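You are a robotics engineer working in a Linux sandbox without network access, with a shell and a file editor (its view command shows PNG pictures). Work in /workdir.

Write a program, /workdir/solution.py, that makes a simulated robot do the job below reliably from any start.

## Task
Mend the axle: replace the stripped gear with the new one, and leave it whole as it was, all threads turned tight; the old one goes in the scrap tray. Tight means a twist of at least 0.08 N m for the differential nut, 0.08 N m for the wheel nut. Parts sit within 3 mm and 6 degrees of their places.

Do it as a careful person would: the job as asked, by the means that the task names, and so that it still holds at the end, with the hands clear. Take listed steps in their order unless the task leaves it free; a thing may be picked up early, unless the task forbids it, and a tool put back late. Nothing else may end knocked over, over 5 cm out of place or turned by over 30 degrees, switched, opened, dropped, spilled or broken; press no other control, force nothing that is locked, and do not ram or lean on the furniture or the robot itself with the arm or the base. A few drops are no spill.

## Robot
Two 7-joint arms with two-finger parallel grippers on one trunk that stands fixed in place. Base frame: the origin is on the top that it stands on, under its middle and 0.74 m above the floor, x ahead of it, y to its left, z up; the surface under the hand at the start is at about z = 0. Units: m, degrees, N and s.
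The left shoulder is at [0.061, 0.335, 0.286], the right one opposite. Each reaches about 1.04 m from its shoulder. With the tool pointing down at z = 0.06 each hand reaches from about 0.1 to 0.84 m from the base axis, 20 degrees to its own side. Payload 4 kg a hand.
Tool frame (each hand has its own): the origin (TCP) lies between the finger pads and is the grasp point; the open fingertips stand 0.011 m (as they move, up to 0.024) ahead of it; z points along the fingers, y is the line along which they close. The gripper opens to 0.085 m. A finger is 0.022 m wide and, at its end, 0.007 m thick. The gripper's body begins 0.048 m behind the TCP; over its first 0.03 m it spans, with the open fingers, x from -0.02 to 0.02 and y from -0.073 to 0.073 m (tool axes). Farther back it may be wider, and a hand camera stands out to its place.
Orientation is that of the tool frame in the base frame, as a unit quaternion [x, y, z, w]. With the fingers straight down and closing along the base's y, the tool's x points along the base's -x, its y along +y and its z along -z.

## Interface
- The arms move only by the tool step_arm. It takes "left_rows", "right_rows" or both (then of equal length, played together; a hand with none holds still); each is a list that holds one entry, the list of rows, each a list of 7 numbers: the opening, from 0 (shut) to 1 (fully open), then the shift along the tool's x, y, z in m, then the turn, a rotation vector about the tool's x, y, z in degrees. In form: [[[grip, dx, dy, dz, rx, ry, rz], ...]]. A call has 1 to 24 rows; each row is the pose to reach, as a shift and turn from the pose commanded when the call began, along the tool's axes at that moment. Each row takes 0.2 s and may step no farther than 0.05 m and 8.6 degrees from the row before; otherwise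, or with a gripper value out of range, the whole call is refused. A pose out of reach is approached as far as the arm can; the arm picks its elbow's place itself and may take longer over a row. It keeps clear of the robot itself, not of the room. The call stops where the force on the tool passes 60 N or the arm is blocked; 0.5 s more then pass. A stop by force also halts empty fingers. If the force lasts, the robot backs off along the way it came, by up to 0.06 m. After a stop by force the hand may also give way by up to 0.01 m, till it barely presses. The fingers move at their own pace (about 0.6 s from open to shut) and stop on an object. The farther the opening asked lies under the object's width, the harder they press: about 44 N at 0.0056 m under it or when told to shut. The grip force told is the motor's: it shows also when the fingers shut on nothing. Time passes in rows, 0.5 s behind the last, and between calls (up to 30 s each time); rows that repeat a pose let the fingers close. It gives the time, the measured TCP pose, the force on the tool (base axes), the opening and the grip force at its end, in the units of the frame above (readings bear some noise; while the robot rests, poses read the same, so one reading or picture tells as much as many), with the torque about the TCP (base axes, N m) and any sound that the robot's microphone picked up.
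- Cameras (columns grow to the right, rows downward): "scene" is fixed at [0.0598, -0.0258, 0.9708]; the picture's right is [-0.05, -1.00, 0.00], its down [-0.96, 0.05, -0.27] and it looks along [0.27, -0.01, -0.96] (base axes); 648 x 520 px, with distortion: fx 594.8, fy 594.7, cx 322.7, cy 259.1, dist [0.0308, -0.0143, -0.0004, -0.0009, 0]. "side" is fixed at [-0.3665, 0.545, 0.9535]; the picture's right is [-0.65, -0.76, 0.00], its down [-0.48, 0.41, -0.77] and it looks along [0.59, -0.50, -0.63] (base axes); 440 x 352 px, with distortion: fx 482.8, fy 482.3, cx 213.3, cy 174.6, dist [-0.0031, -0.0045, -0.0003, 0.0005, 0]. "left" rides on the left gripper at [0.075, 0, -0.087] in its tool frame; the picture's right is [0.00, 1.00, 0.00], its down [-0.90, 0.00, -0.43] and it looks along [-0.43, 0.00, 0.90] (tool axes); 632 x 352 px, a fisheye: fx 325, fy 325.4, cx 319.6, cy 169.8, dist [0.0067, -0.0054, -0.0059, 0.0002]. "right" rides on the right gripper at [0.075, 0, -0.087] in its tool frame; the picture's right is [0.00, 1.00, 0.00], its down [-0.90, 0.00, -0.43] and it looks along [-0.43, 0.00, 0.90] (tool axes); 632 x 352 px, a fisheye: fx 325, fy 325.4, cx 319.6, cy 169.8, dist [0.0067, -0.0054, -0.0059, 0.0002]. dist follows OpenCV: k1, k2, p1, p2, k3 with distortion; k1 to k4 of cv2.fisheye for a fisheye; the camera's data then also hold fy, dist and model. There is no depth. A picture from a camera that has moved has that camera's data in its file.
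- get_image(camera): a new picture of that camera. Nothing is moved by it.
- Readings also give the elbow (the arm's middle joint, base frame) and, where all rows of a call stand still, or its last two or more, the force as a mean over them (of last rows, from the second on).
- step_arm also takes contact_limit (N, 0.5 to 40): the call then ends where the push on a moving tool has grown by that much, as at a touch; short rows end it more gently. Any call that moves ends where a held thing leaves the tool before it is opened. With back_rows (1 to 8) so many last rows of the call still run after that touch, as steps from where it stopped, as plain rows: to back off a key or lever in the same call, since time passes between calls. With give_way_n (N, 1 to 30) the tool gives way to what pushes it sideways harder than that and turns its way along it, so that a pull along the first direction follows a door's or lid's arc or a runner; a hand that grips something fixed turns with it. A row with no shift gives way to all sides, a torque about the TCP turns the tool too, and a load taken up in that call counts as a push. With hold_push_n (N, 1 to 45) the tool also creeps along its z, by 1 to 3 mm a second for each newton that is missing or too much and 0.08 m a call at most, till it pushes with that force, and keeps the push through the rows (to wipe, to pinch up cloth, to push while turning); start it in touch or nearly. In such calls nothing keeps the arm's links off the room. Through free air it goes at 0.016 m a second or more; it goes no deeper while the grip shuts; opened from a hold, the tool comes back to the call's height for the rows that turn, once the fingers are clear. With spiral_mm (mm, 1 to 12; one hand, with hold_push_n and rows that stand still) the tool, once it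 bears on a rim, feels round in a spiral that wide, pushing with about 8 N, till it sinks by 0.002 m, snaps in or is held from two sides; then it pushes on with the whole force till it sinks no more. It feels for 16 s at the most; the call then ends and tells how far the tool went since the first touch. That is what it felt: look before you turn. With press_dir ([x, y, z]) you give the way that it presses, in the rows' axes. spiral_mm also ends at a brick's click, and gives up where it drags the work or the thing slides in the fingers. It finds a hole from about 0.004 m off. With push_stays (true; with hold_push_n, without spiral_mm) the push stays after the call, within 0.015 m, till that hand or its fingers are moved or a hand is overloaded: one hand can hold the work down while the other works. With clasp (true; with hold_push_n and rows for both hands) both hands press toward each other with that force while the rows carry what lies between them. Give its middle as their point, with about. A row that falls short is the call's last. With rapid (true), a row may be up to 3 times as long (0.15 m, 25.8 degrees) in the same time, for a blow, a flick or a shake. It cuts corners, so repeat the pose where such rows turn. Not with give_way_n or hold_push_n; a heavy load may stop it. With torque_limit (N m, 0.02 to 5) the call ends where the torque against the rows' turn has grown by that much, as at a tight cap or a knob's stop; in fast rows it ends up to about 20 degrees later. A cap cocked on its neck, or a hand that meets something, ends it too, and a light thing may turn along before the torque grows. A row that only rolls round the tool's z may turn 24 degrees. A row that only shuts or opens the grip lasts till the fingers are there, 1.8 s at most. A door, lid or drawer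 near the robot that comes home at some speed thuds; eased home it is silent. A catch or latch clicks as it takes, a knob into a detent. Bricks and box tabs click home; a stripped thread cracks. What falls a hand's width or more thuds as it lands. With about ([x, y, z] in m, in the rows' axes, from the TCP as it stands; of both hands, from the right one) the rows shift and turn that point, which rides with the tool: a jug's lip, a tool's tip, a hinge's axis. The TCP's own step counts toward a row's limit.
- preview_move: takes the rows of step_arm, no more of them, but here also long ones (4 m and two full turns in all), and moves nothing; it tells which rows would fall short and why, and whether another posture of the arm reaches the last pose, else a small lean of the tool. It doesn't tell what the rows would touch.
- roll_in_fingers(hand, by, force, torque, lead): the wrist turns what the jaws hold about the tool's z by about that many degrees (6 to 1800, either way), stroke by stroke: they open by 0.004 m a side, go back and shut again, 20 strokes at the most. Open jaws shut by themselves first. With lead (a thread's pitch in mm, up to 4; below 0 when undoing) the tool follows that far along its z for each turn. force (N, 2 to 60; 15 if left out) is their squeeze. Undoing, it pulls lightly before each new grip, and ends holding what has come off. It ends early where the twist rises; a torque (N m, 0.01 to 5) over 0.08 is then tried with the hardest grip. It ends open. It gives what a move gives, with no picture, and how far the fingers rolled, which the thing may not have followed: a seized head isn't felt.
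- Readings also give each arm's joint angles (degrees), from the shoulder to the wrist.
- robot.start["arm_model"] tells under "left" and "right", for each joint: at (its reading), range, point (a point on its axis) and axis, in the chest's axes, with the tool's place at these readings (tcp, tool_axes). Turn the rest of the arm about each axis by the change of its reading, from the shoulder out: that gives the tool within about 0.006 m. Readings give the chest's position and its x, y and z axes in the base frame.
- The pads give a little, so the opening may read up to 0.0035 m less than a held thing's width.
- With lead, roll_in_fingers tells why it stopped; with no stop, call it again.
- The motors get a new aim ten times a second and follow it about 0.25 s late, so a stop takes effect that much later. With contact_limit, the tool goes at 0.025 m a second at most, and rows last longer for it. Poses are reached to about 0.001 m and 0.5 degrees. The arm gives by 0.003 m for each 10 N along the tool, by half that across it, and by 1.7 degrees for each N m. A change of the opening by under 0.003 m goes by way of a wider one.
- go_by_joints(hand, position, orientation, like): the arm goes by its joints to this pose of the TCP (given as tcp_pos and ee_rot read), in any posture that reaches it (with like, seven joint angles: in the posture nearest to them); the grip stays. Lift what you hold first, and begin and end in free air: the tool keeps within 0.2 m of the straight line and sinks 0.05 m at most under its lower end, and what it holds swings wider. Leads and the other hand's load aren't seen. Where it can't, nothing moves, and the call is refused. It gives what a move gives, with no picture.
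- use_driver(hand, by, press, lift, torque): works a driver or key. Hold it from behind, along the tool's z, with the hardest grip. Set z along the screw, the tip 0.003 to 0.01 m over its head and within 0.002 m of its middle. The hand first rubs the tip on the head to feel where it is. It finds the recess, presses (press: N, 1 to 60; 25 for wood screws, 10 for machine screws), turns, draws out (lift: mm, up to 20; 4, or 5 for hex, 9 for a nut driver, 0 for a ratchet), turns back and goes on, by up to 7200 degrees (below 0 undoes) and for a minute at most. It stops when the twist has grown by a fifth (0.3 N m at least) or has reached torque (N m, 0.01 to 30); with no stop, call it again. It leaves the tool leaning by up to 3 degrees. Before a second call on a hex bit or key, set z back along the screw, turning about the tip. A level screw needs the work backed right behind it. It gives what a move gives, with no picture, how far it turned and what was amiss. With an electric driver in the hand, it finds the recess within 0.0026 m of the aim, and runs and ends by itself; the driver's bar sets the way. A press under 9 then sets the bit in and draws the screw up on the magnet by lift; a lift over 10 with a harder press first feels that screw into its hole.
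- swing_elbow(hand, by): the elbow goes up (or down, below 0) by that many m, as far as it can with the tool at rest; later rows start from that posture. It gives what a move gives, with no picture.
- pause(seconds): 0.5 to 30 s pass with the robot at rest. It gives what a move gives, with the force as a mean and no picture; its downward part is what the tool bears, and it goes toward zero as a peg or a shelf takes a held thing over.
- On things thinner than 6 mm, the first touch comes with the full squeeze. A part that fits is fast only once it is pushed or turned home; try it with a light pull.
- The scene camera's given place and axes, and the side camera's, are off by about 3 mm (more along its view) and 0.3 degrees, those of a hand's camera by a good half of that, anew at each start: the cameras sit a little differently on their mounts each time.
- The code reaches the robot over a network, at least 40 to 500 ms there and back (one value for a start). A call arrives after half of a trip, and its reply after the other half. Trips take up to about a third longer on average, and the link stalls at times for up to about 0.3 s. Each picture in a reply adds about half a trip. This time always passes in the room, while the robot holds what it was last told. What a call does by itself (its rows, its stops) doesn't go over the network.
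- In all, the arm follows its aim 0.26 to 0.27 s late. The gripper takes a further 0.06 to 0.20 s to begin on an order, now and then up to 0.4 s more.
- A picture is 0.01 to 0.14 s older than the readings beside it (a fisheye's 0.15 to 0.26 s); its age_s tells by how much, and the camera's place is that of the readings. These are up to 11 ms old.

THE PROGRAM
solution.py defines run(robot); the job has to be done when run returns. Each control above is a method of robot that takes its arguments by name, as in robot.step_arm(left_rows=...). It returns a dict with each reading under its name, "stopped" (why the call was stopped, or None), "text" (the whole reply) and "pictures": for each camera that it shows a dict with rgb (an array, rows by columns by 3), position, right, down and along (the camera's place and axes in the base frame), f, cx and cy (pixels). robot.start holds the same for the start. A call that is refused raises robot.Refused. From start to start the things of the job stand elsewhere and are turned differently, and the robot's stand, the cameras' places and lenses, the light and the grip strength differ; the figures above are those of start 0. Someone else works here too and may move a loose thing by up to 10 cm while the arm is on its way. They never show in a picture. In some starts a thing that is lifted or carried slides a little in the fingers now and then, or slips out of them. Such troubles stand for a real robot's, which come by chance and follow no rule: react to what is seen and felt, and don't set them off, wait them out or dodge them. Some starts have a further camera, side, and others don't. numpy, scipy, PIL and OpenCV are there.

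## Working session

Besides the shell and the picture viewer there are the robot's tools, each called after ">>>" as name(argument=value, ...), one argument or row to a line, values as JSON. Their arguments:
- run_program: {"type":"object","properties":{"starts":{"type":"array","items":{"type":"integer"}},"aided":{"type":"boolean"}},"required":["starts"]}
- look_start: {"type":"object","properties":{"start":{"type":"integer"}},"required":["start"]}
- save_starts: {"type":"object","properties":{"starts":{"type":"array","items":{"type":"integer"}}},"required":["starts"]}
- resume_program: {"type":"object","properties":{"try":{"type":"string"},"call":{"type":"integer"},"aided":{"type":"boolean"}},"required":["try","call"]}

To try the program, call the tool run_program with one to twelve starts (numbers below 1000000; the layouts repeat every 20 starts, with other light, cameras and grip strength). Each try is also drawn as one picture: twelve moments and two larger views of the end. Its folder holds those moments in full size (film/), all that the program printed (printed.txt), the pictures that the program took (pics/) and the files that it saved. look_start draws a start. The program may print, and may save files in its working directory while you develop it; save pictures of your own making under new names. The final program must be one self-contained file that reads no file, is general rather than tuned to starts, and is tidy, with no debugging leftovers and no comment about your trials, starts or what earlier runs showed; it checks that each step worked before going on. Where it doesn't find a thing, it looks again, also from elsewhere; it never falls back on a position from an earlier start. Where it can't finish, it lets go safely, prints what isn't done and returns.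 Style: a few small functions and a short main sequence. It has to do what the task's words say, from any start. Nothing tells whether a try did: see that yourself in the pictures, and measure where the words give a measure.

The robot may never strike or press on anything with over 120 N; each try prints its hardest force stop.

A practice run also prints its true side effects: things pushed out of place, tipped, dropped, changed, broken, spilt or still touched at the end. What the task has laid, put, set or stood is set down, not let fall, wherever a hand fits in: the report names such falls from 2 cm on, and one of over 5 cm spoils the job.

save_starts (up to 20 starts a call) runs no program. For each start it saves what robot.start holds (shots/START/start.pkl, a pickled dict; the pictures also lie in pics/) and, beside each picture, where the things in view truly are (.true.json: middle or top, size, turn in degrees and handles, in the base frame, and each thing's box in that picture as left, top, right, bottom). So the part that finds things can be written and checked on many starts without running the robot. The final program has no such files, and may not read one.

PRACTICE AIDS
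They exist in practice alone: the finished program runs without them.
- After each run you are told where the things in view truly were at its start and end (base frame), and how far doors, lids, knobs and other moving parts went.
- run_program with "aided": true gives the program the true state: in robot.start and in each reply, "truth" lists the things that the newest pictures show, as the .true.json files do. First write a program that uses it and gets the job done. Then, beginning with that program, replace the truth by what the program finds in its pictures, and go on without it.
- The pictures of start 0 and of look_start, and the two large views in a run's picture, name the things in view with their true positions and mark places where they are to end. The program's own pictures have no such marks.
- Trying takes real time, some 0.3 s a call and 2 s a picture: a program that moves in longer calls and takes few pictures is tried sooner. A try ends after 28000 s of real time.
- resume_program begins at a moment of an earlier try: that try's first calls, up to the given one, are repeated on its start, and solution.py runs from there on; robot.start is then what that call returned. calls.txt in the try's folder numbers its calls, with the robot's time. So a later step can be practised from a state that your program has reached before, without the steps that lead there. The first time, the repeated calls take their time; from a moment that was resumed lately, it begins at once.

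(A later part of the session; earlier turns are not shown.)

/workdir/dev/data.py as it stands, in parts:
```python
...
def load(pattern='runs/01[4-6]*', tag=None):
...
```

```bash
cd /workdir; sed -n 320,522p solution.py
```

```text
        pose = Rot.from_euler('ZY', [yaw, 90], degrees=True)
        end = UP * part.radius - pose.apply(UP) * part.height / 2
        seen, edge, colour = fit(view, part, place + end, FLAT * 0.006, pose)
        matches.append((edge * colour, edge, seen - end, yaw))
    match, edge, seen, yaw = max(matches, key=lambda match: match[0])
    return (seen, yaw) if match > 0.17 and edge > max(0.23, 0.95 * bore_sharpness(view, part, place)) else None


def confirm(view, part, place, ways):
    """Where exactly the part is, if it is about where it is thought to be."""
    place, edge, colour = fit(view, part, place, ways)
    return place if edge > 0.17 and edge * colour > 0.1 else None


def coloured_rings(view, part, level, area):
    """Places on this level where a ring of the part's size and colour shows, clear of the fingers."""
    pitch, radius = 0.0015, part.rims[0][0]
    places = grid(*area, level, pitch)
    reach = np.arange(-int(1.6 * radius / pitch), int(1.6 * radius / pitch) + 1) * pitch
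    far = np.hypot(*np.meshgrid(reach, reach))
    inside, around = (far > max(part.bore / 2, radius - 0.007)) & (far < radius), far > 1.25 * radius
    kernel = inside / inside.sum() - around / around.sum()
    match = cv2.filter2D(view.likeness(places + UP * part.height, part.tint), -1, kernel)
    peaks = (match == cv2.dilate(match, np.ones((9, 9)))) & (match > 0.47)
    return [place for place in places[peaks] if view.project(place + UP * part.height)[1] < FINGER_ROW]


def in_line(view, place, post):
    """Whether this place shows in line with an upright post (x, y, bottom, top) as thick as the wheel."""
    sight = place + view.ray(place) * np.linspace(*post[2:], 12)[:, None]
    return np.linalg.norm(sight[:, :2] - post[:2], axis=1).min() < WHEEL.radius


def find_part(view, part, levels, area, posts=()):
    """The best match of the part standing on one of these levels; what shows in line with a post is left out."""
    places = [place for level in levels for place in coloured_rings(view, part, level, area)]
    places = [place for place in places if not any(in_line(view, place, post) for post in posts)]
    matches = [fit(view, part, place, FLAT * 0.004) for place in places]
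    matches = [(edge * colour, place) for place, edge, colour in matches if edge > 0.26 and colour > 0.5]
    return max(matches, key=lambda match: match[0])[1] if matches else None


def measure_wheel(view, place):
    """Where the wheel near this place seems to be, its distance taken from its size; None unless all its rim fits."""
    ray = view.ray(place + UP * WHEEL.height)
    matches = [fit(view, WHEEL, place + ray * rise, FLAT * 0.011) for rise in np.linspace(-0.015, 0.015, 11)]
    place, edge, colour = fit(view, WHEEL, max(matches, key=lambda match: match[1])[0], [*FLAT * 0.001, ray * 0.003])
    return place if edge > 0.55 and colour > 0.3 else None


def find_on_shaft(view, part, axle):
    span = (SHAFT_TOP + 0.006 - part.seat) / 2
    place = confirm(view, part, np.array([*axle, part.seat - 0.004 + span]), [UP * span])
    if place is not None and place[2] < part.seat + 0.003:
        place[2] = part.seat
    return place


def find_tray(view, area):
    """The middle of the red tray and the yaw of its long side, if all of its outline shows."""
    pitch = 0.002
    places = grid(*area, TRAY_RIM - 0.004, pitch)
    red = (view.likeness(places, TRAY_TINT) > 0.2).astype(np.uint8)
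    for contour in cv2.findContours(red, cv2.RETR_EXTERNAL, cv2.CHAIN_APPROX_SIMPLE)[0]:
        middle, size, yaw = cv2.minAreaRect(contour)
        spare = np.sort(size)[::-1] * pitch - TRAY_SIZE
        if -0.002 < spare.min() and spare.max() < 0.015 and cv2.contourArea(contour) > 0.75 * np.prod(size):
            return places[0, 0, :2] + np.array(middle) * pitch, yaw + 90 * (size[1] > size[0])
    return None


def is_bare(view, spot, radius):
    """Whether nothing but the mat shows round this spot."""
    points = spot + np.array([ring(24) * r for r in np.linspace(0.003, radius, 8)])
    return np.mean(np.linalg.norm(view.sample(view.tint, points), axis=-1) > 0.25) < 0.06


# ---------------------------------------------------------------- the bench

ROOM = 0.008
WORKSPACE = ((0.05, 0.42), (-0.3, 0.3))
LOOKOUTS = np.array([[0.10, 0], [0.01, 0], [0.11, -0.16], [0.11, 0.16], [0.02, -0.16], [0.02, 0.12]])


class Bench:
    """The two hands and what is known about the things on the mat."""

    def __init__(self, robot):
        self.hands = {side: Hand(robot, side) for side in SHOULDER}
        self.hand = self.hands['right']
        self.tray = self.block = None
        self.places, self.clutter, self.slid, self.missed = {}, [], [], []

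    @property
    def axle(self):
        return self.hand.axle

    @property
    def area(self):
        """The ranges of x and y that the mat round the axle takes, with a margin."""
        return self.axle[:, None] + [[-0.16, 0.23], [-0.38, 0.32]]

    def use(self, side):
        """Bring this hand over the mat; the other one gets out of its way."""
        if side != self.hand.side:
            self.hand.rise(max(self.hand.aim_pos[2], 0.28))
            self.hand.rest()
            self.hand = self.hands[side]
            self.hand.ready()
            self.hand.repose([*(self.axle + [0.06, 0]), 0.28], down())
        return self.hand

    def hand_for(self, xy):
        return self.use('left' if reaches('left', xy) else 'right')

    def find(self, view, part):
        """Where the part's underside is, if it stands off the axle and shows in this view."""
        levels = {NEW_GEAR: [BLOCK_Z, MAT_Z], OLD_GEAR: [TRAY_Z, MAT_Z]}.get(part, [MAT_Z])
        wheel = self.places[WHEEL]
        posts = [(*self.axle, 0.02, SHAFT_TOP)] + [(*wheel, wheel[2] + WHEEL.height)] * (part is not WHEEL)
        return find_part(view, part, levels, self.area, posts)

    def refresh(self, view):
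        """Note the new places of loose parts that show elsewhere in this view; whether there are any."""
        moved = {}
        for part, place in self.places.items():
            loose = part is not self.hand.load and apart(place, self.axle) > 0.02
            if loose and confirm(view, part, place, FLAT * 0.003) is None:
                seen = self.find(view, part)
                if seen is not None and apart(seen, place) > 0.006:
                    moved[part] = seen
        self.places.update(moved)
        return bool(moved)

    def obstacles(self, but):
        """Upright cylinders (x, y, radius, top) that stand for the stand, the leaflet, the tray and the loose parts."""
        (x, y), (middle, yaw) = self.axle, self.tray
        rim = ring(24)[:, :2] / np.abs(ring(24)[:, :2]).max(1, keepdims=True) * TRAY_SIZE / 2
        things = [(x, y, 0.028, 0.125), (x, y, 0.036, 0.05), (x, y, 0.05, 0.008), (0, 0, 0.06, 0.3)]
        for z in (0.02, 0.06, 0.1, 0.14):
            things += [(x + 0.21 + z / 2, y + dy, 0.01, z) for dy in np.arange(-0.26, 0.3, 0.02)]
        things += [(*point, 0.005, TRAY_RIM) for point in middle + turned(rim, yaw)]
        things += [(*spot[:2], 0.02, 0.03) for spot in self.clutter] + [(*self.block, 0.04, 0.01)]
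        things += [(*at[:2], part.radius, at[2] + part.height) for part, at in self.places.items() if part is not but]
        return np.array(things)


def reaches(side, xy):
    return apart(xy, SHOULDER[side]) > 0.262


def clearance(things, part, place, yaw):
    """The room between these things and the open gripper round the part, with its camera and line of sight."""
    x, y = turned(things[:, :2] - place[:2], -yaw).T
    height = things[:, 3] - (place[2] + part.hold - tip_length(part.width))
    finger = np.interp(height, [0, 0.025, 0.04, 0.06, 0.08], [0.008, 0.014, 0.03, 0.04, 0.07])
    side = np.minimum(part.open / 2 + finger, 0.075)
    back = np.interp(height, [0.06, 0.07, 0.085], [0.013, 0.02, 0.04])
    front = np.interp(height, [0.015, 0.07, 0.085], [0.013, 0.04, 0.1])
    beyond = np.maximum([np.abs(y) - side, np.maximum(x - back, -x - front)], 0)
    return np.min((np.hypot(*beyond) - things[:, 2])[height > -0.006])


def best_yaw(bench, part, place, axis=None):
    """A yaw that leaves the gripper room: near 180 and unlike those that missed, or along a lying part's axis."""
    things, free = bench.obstacles(part), bench.hand.free_yaw(place)
    missed = np.array([yaw for what, yaw in bench.missed if what is part])

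    def merit(yaw):
        room = clearance(things, part, place, yaw)
        if axis is not None:
            return min(room, 0.002), -abs(wrap(2 * (yaw - axis)))
        return min(room, ROOM) - 0.002 * np.sum(np.abs(wrap(2 * (missed - yaw))) < 70), -abs(yaw - 180)
    return max((yaw for yaw in np.arange(15.0, 361, 15) if abs(wrap(yaw - free)) < 150), key=merit)


def free_spot(bench, part):
    """The nearest place behind the axle with room for part and hand; a crosswise hand will lean to its own side."""
    hand, things = bench.hand, bench.obstacles(part)
    wrist, shadows = STILL, things
    if hand.crosswise:
        wrist = [0, 0.25 * hand.sign, 0]
        shadows = np.vstack([things + things[:, 3:] * [0, -hand.sign * far, 0.4, 0] for far in np.linspace(0, 2.5, 9)])
    spots = grid((0.09, 0.17), (-0.26, 0.27), MAT_Z, 0.005).reshape(-1, 3)
    spots = spots[np.argsort(np.hypot(spots[:, 0] * 1.5, spots[:, 1]))] + [*bench.axle, 0]
    for yaws in ([180], [90, 135, 225]):
        for spot in spots:
            gap = np.min(np.linalg.norm(shadows[:, :2] - spot[:2], axis=1) - shadows[:, 2]) - part.radius
            if (gap > 0.018 and apart(spot, bench.tray[0]) > 0.06
                    and reaches('left', spot - [0.005, 0, 0]) and reaches(hand.side, spot + wrist)
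                    and any(clearance(things, part, spot, yaw) > ROOM + 0.003 for yaw in yaws)):
                return spot
    raise Stuck(f'there is no free place for the {part.name}')


def travel(hand, xy, yaw=180.0, gap=None, z=TRAVEL_Z):
    """Up to a height that clears the axle, then across."""
    if hand.pos[2] < TRAVEL_Z - 0.005:
        hand.rise(TRAVEL_Z)
    hand.go([*xy[:2], z], down(yaw), gap, step=0.02 if hand.load else 0.04)


def search(bench, what, finder, z=0.27):
```

```bash
cd /workdir; ls runs/037_start207; for d in runs/037*; do echo "$d calls=$(wc -l < $d/calls.txt) thud=$(grep -ic 'thud' $d/calls.txt) left=$(grep -ic 'left the tool' $d/calls.txt) : $(cat $d/printed.txt | tr '\n' ' ' | cut -c1-300)"; done; head -20 runs/037_start207/calls.txt | cut -c1-250
```

```text
calls.txt
film
film.png
pics
printed.txt
solution.py
runs/037_start200 calls=418 thud=0 left=0 : The axle is mended. 
runs/037_start201 calls=433 thud=0 left=0 : The axle is mended. 
runs/037_start202 calls=395 thud=0 left=0 : The axle is mended. 
runs/037_start203 calls=434 thud=0 left=0 : The axle is mended. 
runs/037_start204 calls=434 thud=0 left=0 : The axle is mended. 
runs/037_start205 calls=425 thud=0 left=0 : The axle is mended. 
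runs/037_start206 calls=431 thud=0 left=0 : The axle is mended. 
runs/037_start207 calls=462 thud=0 left=0 : The axle is mended. 
runs/037_start208 calls=400 thud=0 left=0 : The axle is mended. 
runs/037_start209 calls=409 thud=0 left=0 : The axle is mended. 
runs/037_start210 calls=384 thud=0 left=0 : The axle is mended. 
runs/037_start211 calls=412 thud=0 left=0 : The axle is mended. 
1 2.4 s step_arm
2 4.9 s step_arm
3 14.5 s go_by_joints
4 16.7 s go_by_joints
5 27.6 s go_by_joints
6 28.8 s step_arm
7 29.1 s get_image
8 32.7 s step_arm
9 34.8 s step_arm
10 35.1 s get_image
11 38.6 s step_arm
12 39.7 s step_arm
13 40.1 s get_image
14 46.8 s step_arm
15 53.1 s go_by_joints
16 55.4 s go_by_joints
17 57.8 s go_by_joints
18 61.5 s go_by_joints
19 63.3 s step_arm
20 63.7 s get_image
```

```bash
cd /workdir; for d in runs/037*; do echo "$d pics=$(ls $d/pics/*.png | wc -l) images=$(grep -c get_image $d/calls.txt) joints=$(grep -c go_by_joints $d/calls.txt) end=$(tail -1 $d/calls.txt)"; done; ls runs/037_start207/pics | head -10; ls runs/037_start207/film; cat dev/wrap.py
```

```text
runs/037_start200 pics=61 images=57 joints=7 end=418 815.1 s step_arm
runs/037_start201 pics=61 images=57 joints=15 end=433 878.8 s step_arm
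runs/037_start202 pics=61 images=57 joints=7 end=395 845.4 s step_arm
runs/037_start203 pics=62 images=58 joints=15 end=434 884.6 s step_arm
runs/037_start204 pics=64 images=60 joints=7 end=434 916.2 s step_arm
runs/037_start205 pics=64 images=60 joints=7 end=425 831.4 s step_arm
runs/037_start206 pics=61 images=57 joints=15 end=431 897.5 s step_arm
runs/037_start207 pics=61 images=57 joints=15 end=462 1026.2 s step_arm
runs/037_start208 pics=61 images=57 joints=7 end=400 831.4 s step_arm
runs/037_start209 pics=61 images=57 joints=7 end=409 988.4 s step_arm
runs/037_start210 pics=61 images=57 joints=7 end=384 937.4 s step_arm
runs/037_start211 pics=62 images=58 joints=7 end=412 815.4 s step_arm
000_left.json
000_left.png
000_right.json
000_right.png
000_scene.json
000_scene.png
000_side.json
000_side.png
009_right.json
009_right.png
00_0s.png
01_40s.png
02_85s.png
03_113s.png
04_161s.png
05_240s.png
06_307s.png
07_425s.png
08_526s.png
09_663s.png
10_925s.png
11_1026s.png


# ---------------- development wrapper ----------------
import pickle as _pk, time as _time, sys as _sys, functools as _ft
np.set_printoptions(suppress=True, precision=4, linewidth=220)
_LOG = open('log.txt', 'w')
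def log(*a): print(*a, file=_LOG, flush=True)
_TAG = ['']; _SEEN = {}; _B = [None]
_NAMES = ('stripped gear', 'new gear', 'differential hub', 'thrust bearing', 'differential spring', 'differential nut', 'foam wheel', 'wheel nut', 'scrap tray')

class _Spy:
    def __init__(s, robot):
        s._r, s.start, s.Refused, s.n, s.truth, s.last = robot, robot.start, robot.Refused, 0, robot.start.get('truth'), robot.start
    def __getattr__(s, name):
        f = getattr(s._r, name)
        def call(**kw):
            fr = _sys._getframe(1); who = []
            while fr and fr.f_code.co_name not in ('run', '_run'):
                who.append(fr.f_code.co_name); fr = fr.f_back
            who = '/'.join(w for w in reversed(who) if w not in ('play', 'call', 'bring', 'w', '<listcomp>', '<genexpr>', '<lambda>'))
            try:
                r = f(**kw)
            except s.Refused as e:
                log('   REFUSED', who, name, e); raise
            s.n += name != 'preview_move'
            if name == 'preview_move':
                log('   preview', who, r['text'][:300]); return r
            if name == 'get_image':
                cam = kw['camera']; s.truth = r.get('truth'); H = _B[0].hands.get(cam) if _B[0] else None
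                _pk.dump({'pic': r['pictures'][cam], 'truth': s.truth, 'who': who, 'cam': cam, 'tag': _TAG[0], 'mount': H and H.mount, 'axle': H and H.axle,
                          'r': {k: v for k, v in s.last.items() if k not in ('pictures', 'truth', 'arm_model')}}, open(f'p{s.n:03d}.pkl', 'wb'))
                log(f'{s.n:3d} t{s.last["clock"]:.0f} {who} PIC {cam} {_TAG[0]}')
                for t in s.truth or []:
                    if 'centre' in t and t['name'] in _NAMES:
                        key = (tuple(t['centre']), round(t['tilt'] / 2), t['yaw'] if 'nut' in t['name'] else 0)
                        if _SEEN.get(t['name']) != key:
                            _SEEN[t['name']] = key
                            log('        T', t['name'], t['centre'], 'yaw', t['yaw'], 'tilt', t['tilt'], t['foot_top_z'])
                return r
            s.last = r
            k = kw.get('hand') or ('left' if 'left_rows' in kw else 'right' if 'right_rows' in kw else 'left')
            R = Rot.from_quat(r[k + '_ee_rot']); x = R.apply([-1, 0, 0]); a = R.apply([0, 0, 1])
            ex = [l for l in r['text'].split('\n') if l and not l.startswith(('left_', 'right_', 'left joints', 'right joints', 'chest', 'clock', 'stopped in'))]
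            st = (r['stopped'] or '').replace('stopped in ', '').replace('the commanded pose', 'cmd')
            st = st.replace("the force on the tool changed by as much as was asked; cmd now lies on the row's line, as far along as the tool got", 'TOUCH').replace('; cmd is now the measured one', '')
            log(f"{s.n:3d} t{r['clock']:.0f} {who} {k[0].upper()} {np.round(np.array(r[k + '_tcp_pos']) * 1e3, 1)} yaw{np.degrees(np.arctan2(x[1], x[0])):.0f} tl{np.round(np.degrees(a[:2]), 1)} F{r[k + '_force']} Mz{r[k + '_moment'][2]} g{r[k + '_finger_gap'] * 1e3:.1f}/{r[k + '_gripper_force']:.0f} J{[int(v) for v in r[k + '_joint angles']]} ey{r[k + '_elbow'][1]:.2f}", st, ex or '')
            return r
        return call

def _trace(name, before=None, after=None):
    f = globals()[name]
    @_ft.wraps(f)
    def w(*a, **k):
        if before: before(*a, **k)
        try:
            r = f(*a, **k)
        except Dropped:
            if name in ('fetch', 'park', 'put_on', 'scrap'): log('   !! DROPPED in', name, _TAG[0])
            raise
        if after: after(r, *a, **k)
        return r
    globals()[name] = w

def _begin(bench, part, deliver):
    _TAG[0] = part.name; log('====', deliver.__name__, part.name)
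def _miss(name):
    return lambda r, *a, **k: (r is None or r is False or r is np.False_) and log('   !!', name, 'missed', _TAG[0])
_trace('survey', lambda b: _B.__setitem__(0, b))
_trace('bring', _begin)
_trace('find_lying', None, lambda r, v, part, place: r and log('        LYING', part.name, np.round(r[0] * 1e3, 1), round(r[1] % 180)))
_trace('fit', None, lambda r, v, part, place, ways, *pose: pose or log('        fit', part.name, np.round(r[0] * 1e3, 1), 'by', np.round((r[0] - place) * 1e3, 1), 'edge %.2f colour %.2f' % r[1:]))
_trace('find_tray', None, lambda r, *a: log('        tray', r))
_trace('calibrate', None, lambda r, h: log('        CAL', h.side, np.round(h.axle * 1e3, 2), np.round(h.mount * 1e3, 2)))
for _n in ('fetch', 'park', 'put_on', 'scrap', 'grip', 'lift_off', 'unscrew', 'set_down', 'is_bare', 'held_offset', 'slide_down', 'tighten', 'screw_down', 'confirm'):
    _trace(_n, None, _miss(_n))

_run = run
def run(robot):
    t = _time.time()
    _run(_Spy(robot))
    log('wall', round(_time.time() - t))
```

View /workdir/runs/037_start207/film.png

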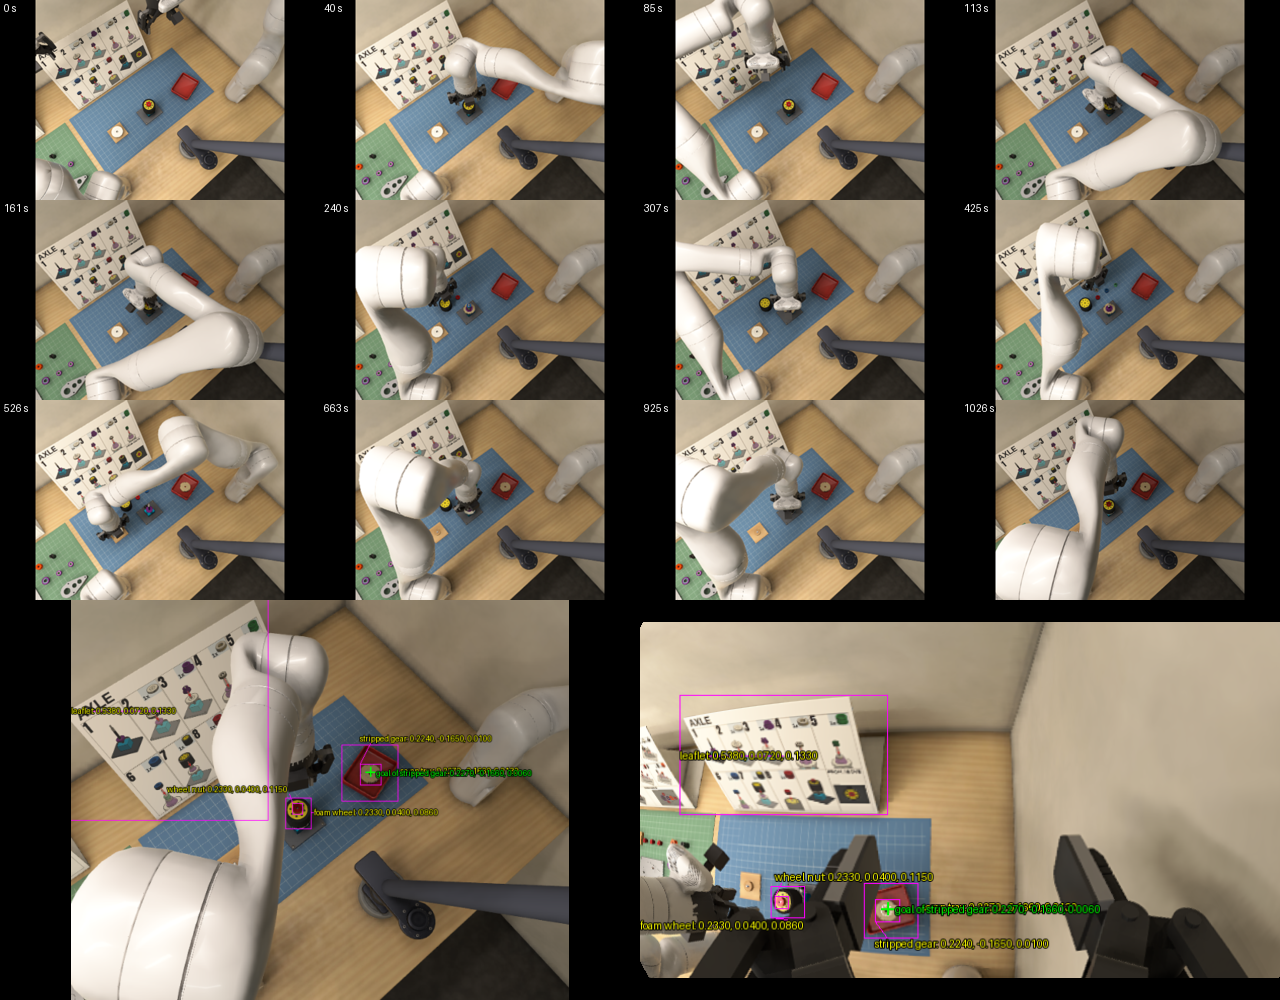

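View /workdir/runs/037_start209/film.png

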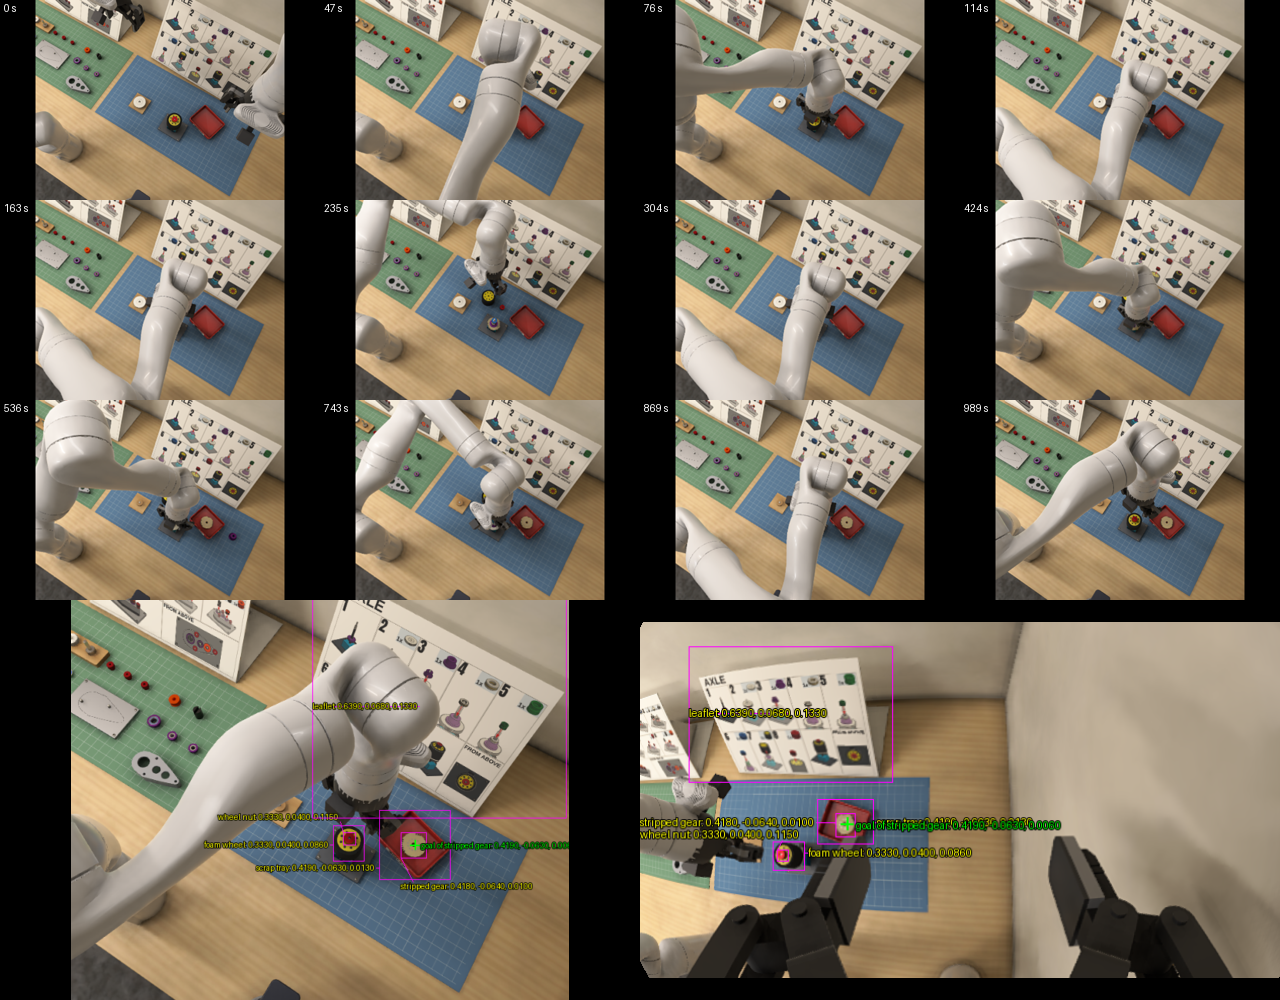

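```bash
cd /workdir; cat runs/037_start204/pics/$(ls runs/037_start204/pics | grep json | sed -n 10p) | head -c 900; echo; cat > /tmp/seq.py <<'E'
import sys,glob,json,os
import numpy as np
for s in sys.argv[1:]:
    print('==',s)
    out=[]
    for f in sorted(glob.glob(f'/workdir/runs/{s}/pics/*.json')):
        b=os.path.basename(f)
        if b.startswith('000') or 'true' in b: continue
        d=json.load(open(f))
        p=d.get('position')
        out.append(f"{b[:-5]}:{int(p[0]*1000)},{int(p[1]*1000)},{int(p[2]*1000)}")
    for i in range(0,len(out),7): print('  '.join(out[i:i+7]))
E
python3 /tmp/seq.py 037_start200 037_start203 037_start204 037_start205 037_start211
```

```text
{"position": [0.4584, 0.0382, 0.3608], "right": [-0.0031, -1.0, -0.0017], "down": [-0.903, 0.0021, 0.4296], "along": [-0.4296, 0.0029, -0.903], "f": 325.0, "cx": 319.6, "cy": 169.8, "fy": 325.4, "dist": [0.0067, -0.0054, -0.0059, 0.0002], "model": "fisheye", "age_s": 0.196}
== 037_start200
009_right:364,0,418  013_right:221,35,252  016_right:344,-51,251  026_left:346,32,251  030_left:219,-50,251  034_left:459,-11,357  036_left:459,-9,357
040_left:218,31,255  075_left:448,-7,256  081_left:448,-8,162  084_left:358,-8,254  100_left:447,-72,255  106_left:447,-72,193  110_left:220,34,255
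140_left:448,47,255  145_left:448,46,158  148_left:357,-10,258  161_left:447,95,256  167_left:446,96,161  170_left:358,-8,256  182_left:483,12,257
187_left:483,11,154  190_left:356,-8,254  204_left:482,70,256  210_left:482,71,165  213_left:356,-8,254  224_left:342,-156,256  230_left:340,-156,162
233_left:340,-157,256  235_left:370,158,255  238_left:372,157,159  251_left:358,-8,258  261_left:358,-9,255  263_left:482,72,254  266_left:482,71,155
276_left:357,-8,254  286_left:357,-10,255  288_left:483,12,255  291_left:481,11,145  300_left:358,-8,256  308_left:358,-9,256  310_left:449,98,255
313_left:447,97,150  324_left:357,-9,255  335_left:357,-9,256  337_left:446,46,255  340_left:446,47,149  349_left:272,66,255  390_left:337,-60,256
393_left:447,-75,257  396_left:447,-72,183  408_left:356,-7,254  415_left:358,-9,255  417_left:448,-9,254  420_left:446,-8,152  431_left:269,64,256
464_left:354,-30,256
== 037_start203
009_right:364,0,417  011_right:274,0,417  015_right:58,54,249  019_right:208,25,251  029_left:205,59,252  033_left:59,22,252  037_left:309,41,358
039_left:307,41,358  043_left:85,102,254  081_left:296,40,254  087_left:296,41,162  090_left:207,40,257  101_left:297,-24,256  107_left:295,-24,193
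111_left:87,99,254  143_left:298,96,256  149_left:297,96,158  152_left:207,40,257  167_left:333,54,254  172_left:332,55,160  175_left:206,40,256
188_left:331,107,255  193_left:332,106,155  197_left:206,39,258  208_left:332,156,254  214_left:332,156,166  217_left:207,40,254  229_left:231,-171,255
234_left:232,-175,160  237_left:231,-175,255  245_right:221,205,254  248_right:222,207,158  259_right:206,40,252  268_right:206,41,255  275_left:333,156,256
279_left:333,156,154  289_left:208,40,256  301_left:207,40,257  303_left:333,105,253  306_left:331,106,145  314_left:206,40,256  320_left:207,40,255
323_left:329,57,253  326_left:331,55,153  337_left:208,40,256  345_left:207,41,255  347_left:297,97,255  351_left:296,96,149  361_left:146,114,255
402_left:153,-30,255  405_left:297,-25,257  408_left:299,-24,185  419_left:204,39,255  427_left:207,41,256  429_left:296,42,255  432_left:295,43,153
441_left:145,116,255  481_left:154,-30,255
== 037_start204
009_right:364,0,417  013_right:217,76,251  016_right:345,0,251  026_left:341,84,252  030_left:222,-5,252  034_left:458,38,360  036_left:456,40,357
040_left:215,78,256  076_left:447,40,254  082_left:445,42,162  086_left:356,41,255  098_left:447,-25,256  104_left:447,-23,194  108_left:215,75,256
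140_left:447,96,255  145_left:446,95,158  149_left:355,41,255  160_left:446,145,255  166_left:447,145,161  169_left:356,41,257  181_left:481,55,257
186_left:482,54,155  189_left:357,40,255  203_left:483,120,256  209_left:482,120,165  212_left:356,40,256  224_left:328,-106,255  229_left:327,-106,162
232_left:327,-105,256  234_left:370,208,257  237_left:370,203,160  247_left:358,41,256  259_left:356,40,255  261_left:485,121,255  264_left:480,119,156
267_left:481,121,255  269_left:528,85,254  273_left:381,66,157  288_left:358,40,255  296_left:357,39,255  298_left:480,55,256  301_left:481,55,146
310_left:358,39,257  319_left:356,39,255  321_left:446,145,255  324_left:447,144,153  333_left:358,42,256  341_left:357,40,255  343_left:445,93,257
346_left:447,95,147  355_left:264,114,256  396_left:329,-18,256  399_left:443,-23,255  403_left:446,-24,183  415_left:357,40,257  424_left:357,39,255
426_left:446,40,257  430_left:447,43,151  441_left:265,112,256  480_left:330,-16,256
== 037_start205
009_right:365,0,417  013_right:219,80,251  016_right:348,2,251  026_left:343,85,251  030_left:224,-4,251  034_left:458,38,357  036_left:459,39,357
040_left:217,76,254  080_left:449,40,257  086_left:447,40,162  089_left:360,39,255  101_left:448,-24,255  106_left:448,-25,194  111_left:217,76,254
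142_left:446,95,256  147_left:450,95,158  151_left:358,37,255  165_left:448,145,255  170_left:449,144,161  173_left:360,40,256  185_left:483,74,255
190_left:484,74,156  194_left:358,40,255  206_left:450,-116,256  212_left:448,-115,165  215_left:357,39,256  227_left:337,-107,252  232_left:337,-108,163
235_left:336,-108,255  237_left:369,209,255  240_left:375,205,158  252_left:358,41,255  262_left:357,40,256  264_left:449,-116,256  267_left:449,-115,157
279_left:359,40,257  288_left:358,38,255  290_left:487,75,255  293_left:485,74,147  296_left:485,76,255  298_left:531,14,256  303_left:384,-3,147
314_left:359,41,254  320_left:358,40,256  323_left:448,143,255  326_left:451,145,151  335_left:359,39,254  347_left:358,40,255  349_left:448,95,254
352_left:450,97,148  362_left:266,113,256  396_left:356,21,255  398_left:446,-23,257  401_left:449,-25,183  417_left:357,40,255  424_left:358,40,255
426_left:449,40,254  429_left:451,41,151  439_left:268,112,255  472_left:358,25,256
== 037_start211
009_right:364,0,417  013_right:225,29,252  016_right:345,-52,250  026_left:345,29,251  030_left:218,-51,251  034_left:456,-8,359  036_left:456,-10,357
040_left:218,29,255  074_left:447,-9,256  080_left:447,-10,161  083_left:356,-10,255  097_left:448,54,256  103_left:447,55,193  107_left:217,32,258
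138_left:447,-64,255  143_left:446,-66,160  147_left:356,-12,256  158_left:446,-114,254  161_left:447,-115,255  166_left:446,-114,160  169_left:357,-9,255
181_left:482,-25,256  186_left:482,-24,156  190_left:356,-10,253  203_left:482,-90,256  209_left:482,-90,165  212_left:359,-10,255  225_left:359,-223,257
230_left:358,-225,161  233_left:360,-225,255  235_left:367,175,256  238_left:370,152,161  248_left:359,-12,256  260_left:357,-10,255  262_left:480,-90,255
265_left:481,-87,155  275_left:358,-10,257  282_left:358,-9,256  284_left:483,-22,256  287_left:481,-25,146  296_left:357,-8,255  307_left:357,-10,255
309_left:448,-113,256  312_left:449,-114,150  320_left:356,-11,255  331_left:356,-10,256  333_left:448,-67,255  336_left:445,-63,146  348_left:271,64,253
385_left:347,-46,255  387_left:446,55,254  390_left:449,53,184  399_left:355,-11,256  407_left:357,-10,256  409_left:447,-10,255  412_left:448,-11,150
423_left:271,65,256  457_left:353,-34,255
```

```bash
cd /workdir; python3 - <<'E'
from PIL import Image, ImageDraw
rows=[('037_start204',['261','264','267','269']),('037_start205',['290','293','296','298']),('037_start211',['147','158','161','166'])]
import glob
W,H=474,264
im=Image.new('RGB',(W*4,H*3))
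for r,(d,ns) in enumerate(rows):
    for c,n in enumerate(ns):
        f=glob.glob(f'runs/{d}/pics/{n}_*.png')[0]
        t=Image.open(f).convert('RGB').resize((W,H))
        ImageDraw.Draw(t).text((4,4),f'{d[-3:]} #{n}',fill=(255,0,0))
        im.paste(t,(c*W,r*H))
im.save('/tmp/extra037.png')
E
```

```text
(no output)
```

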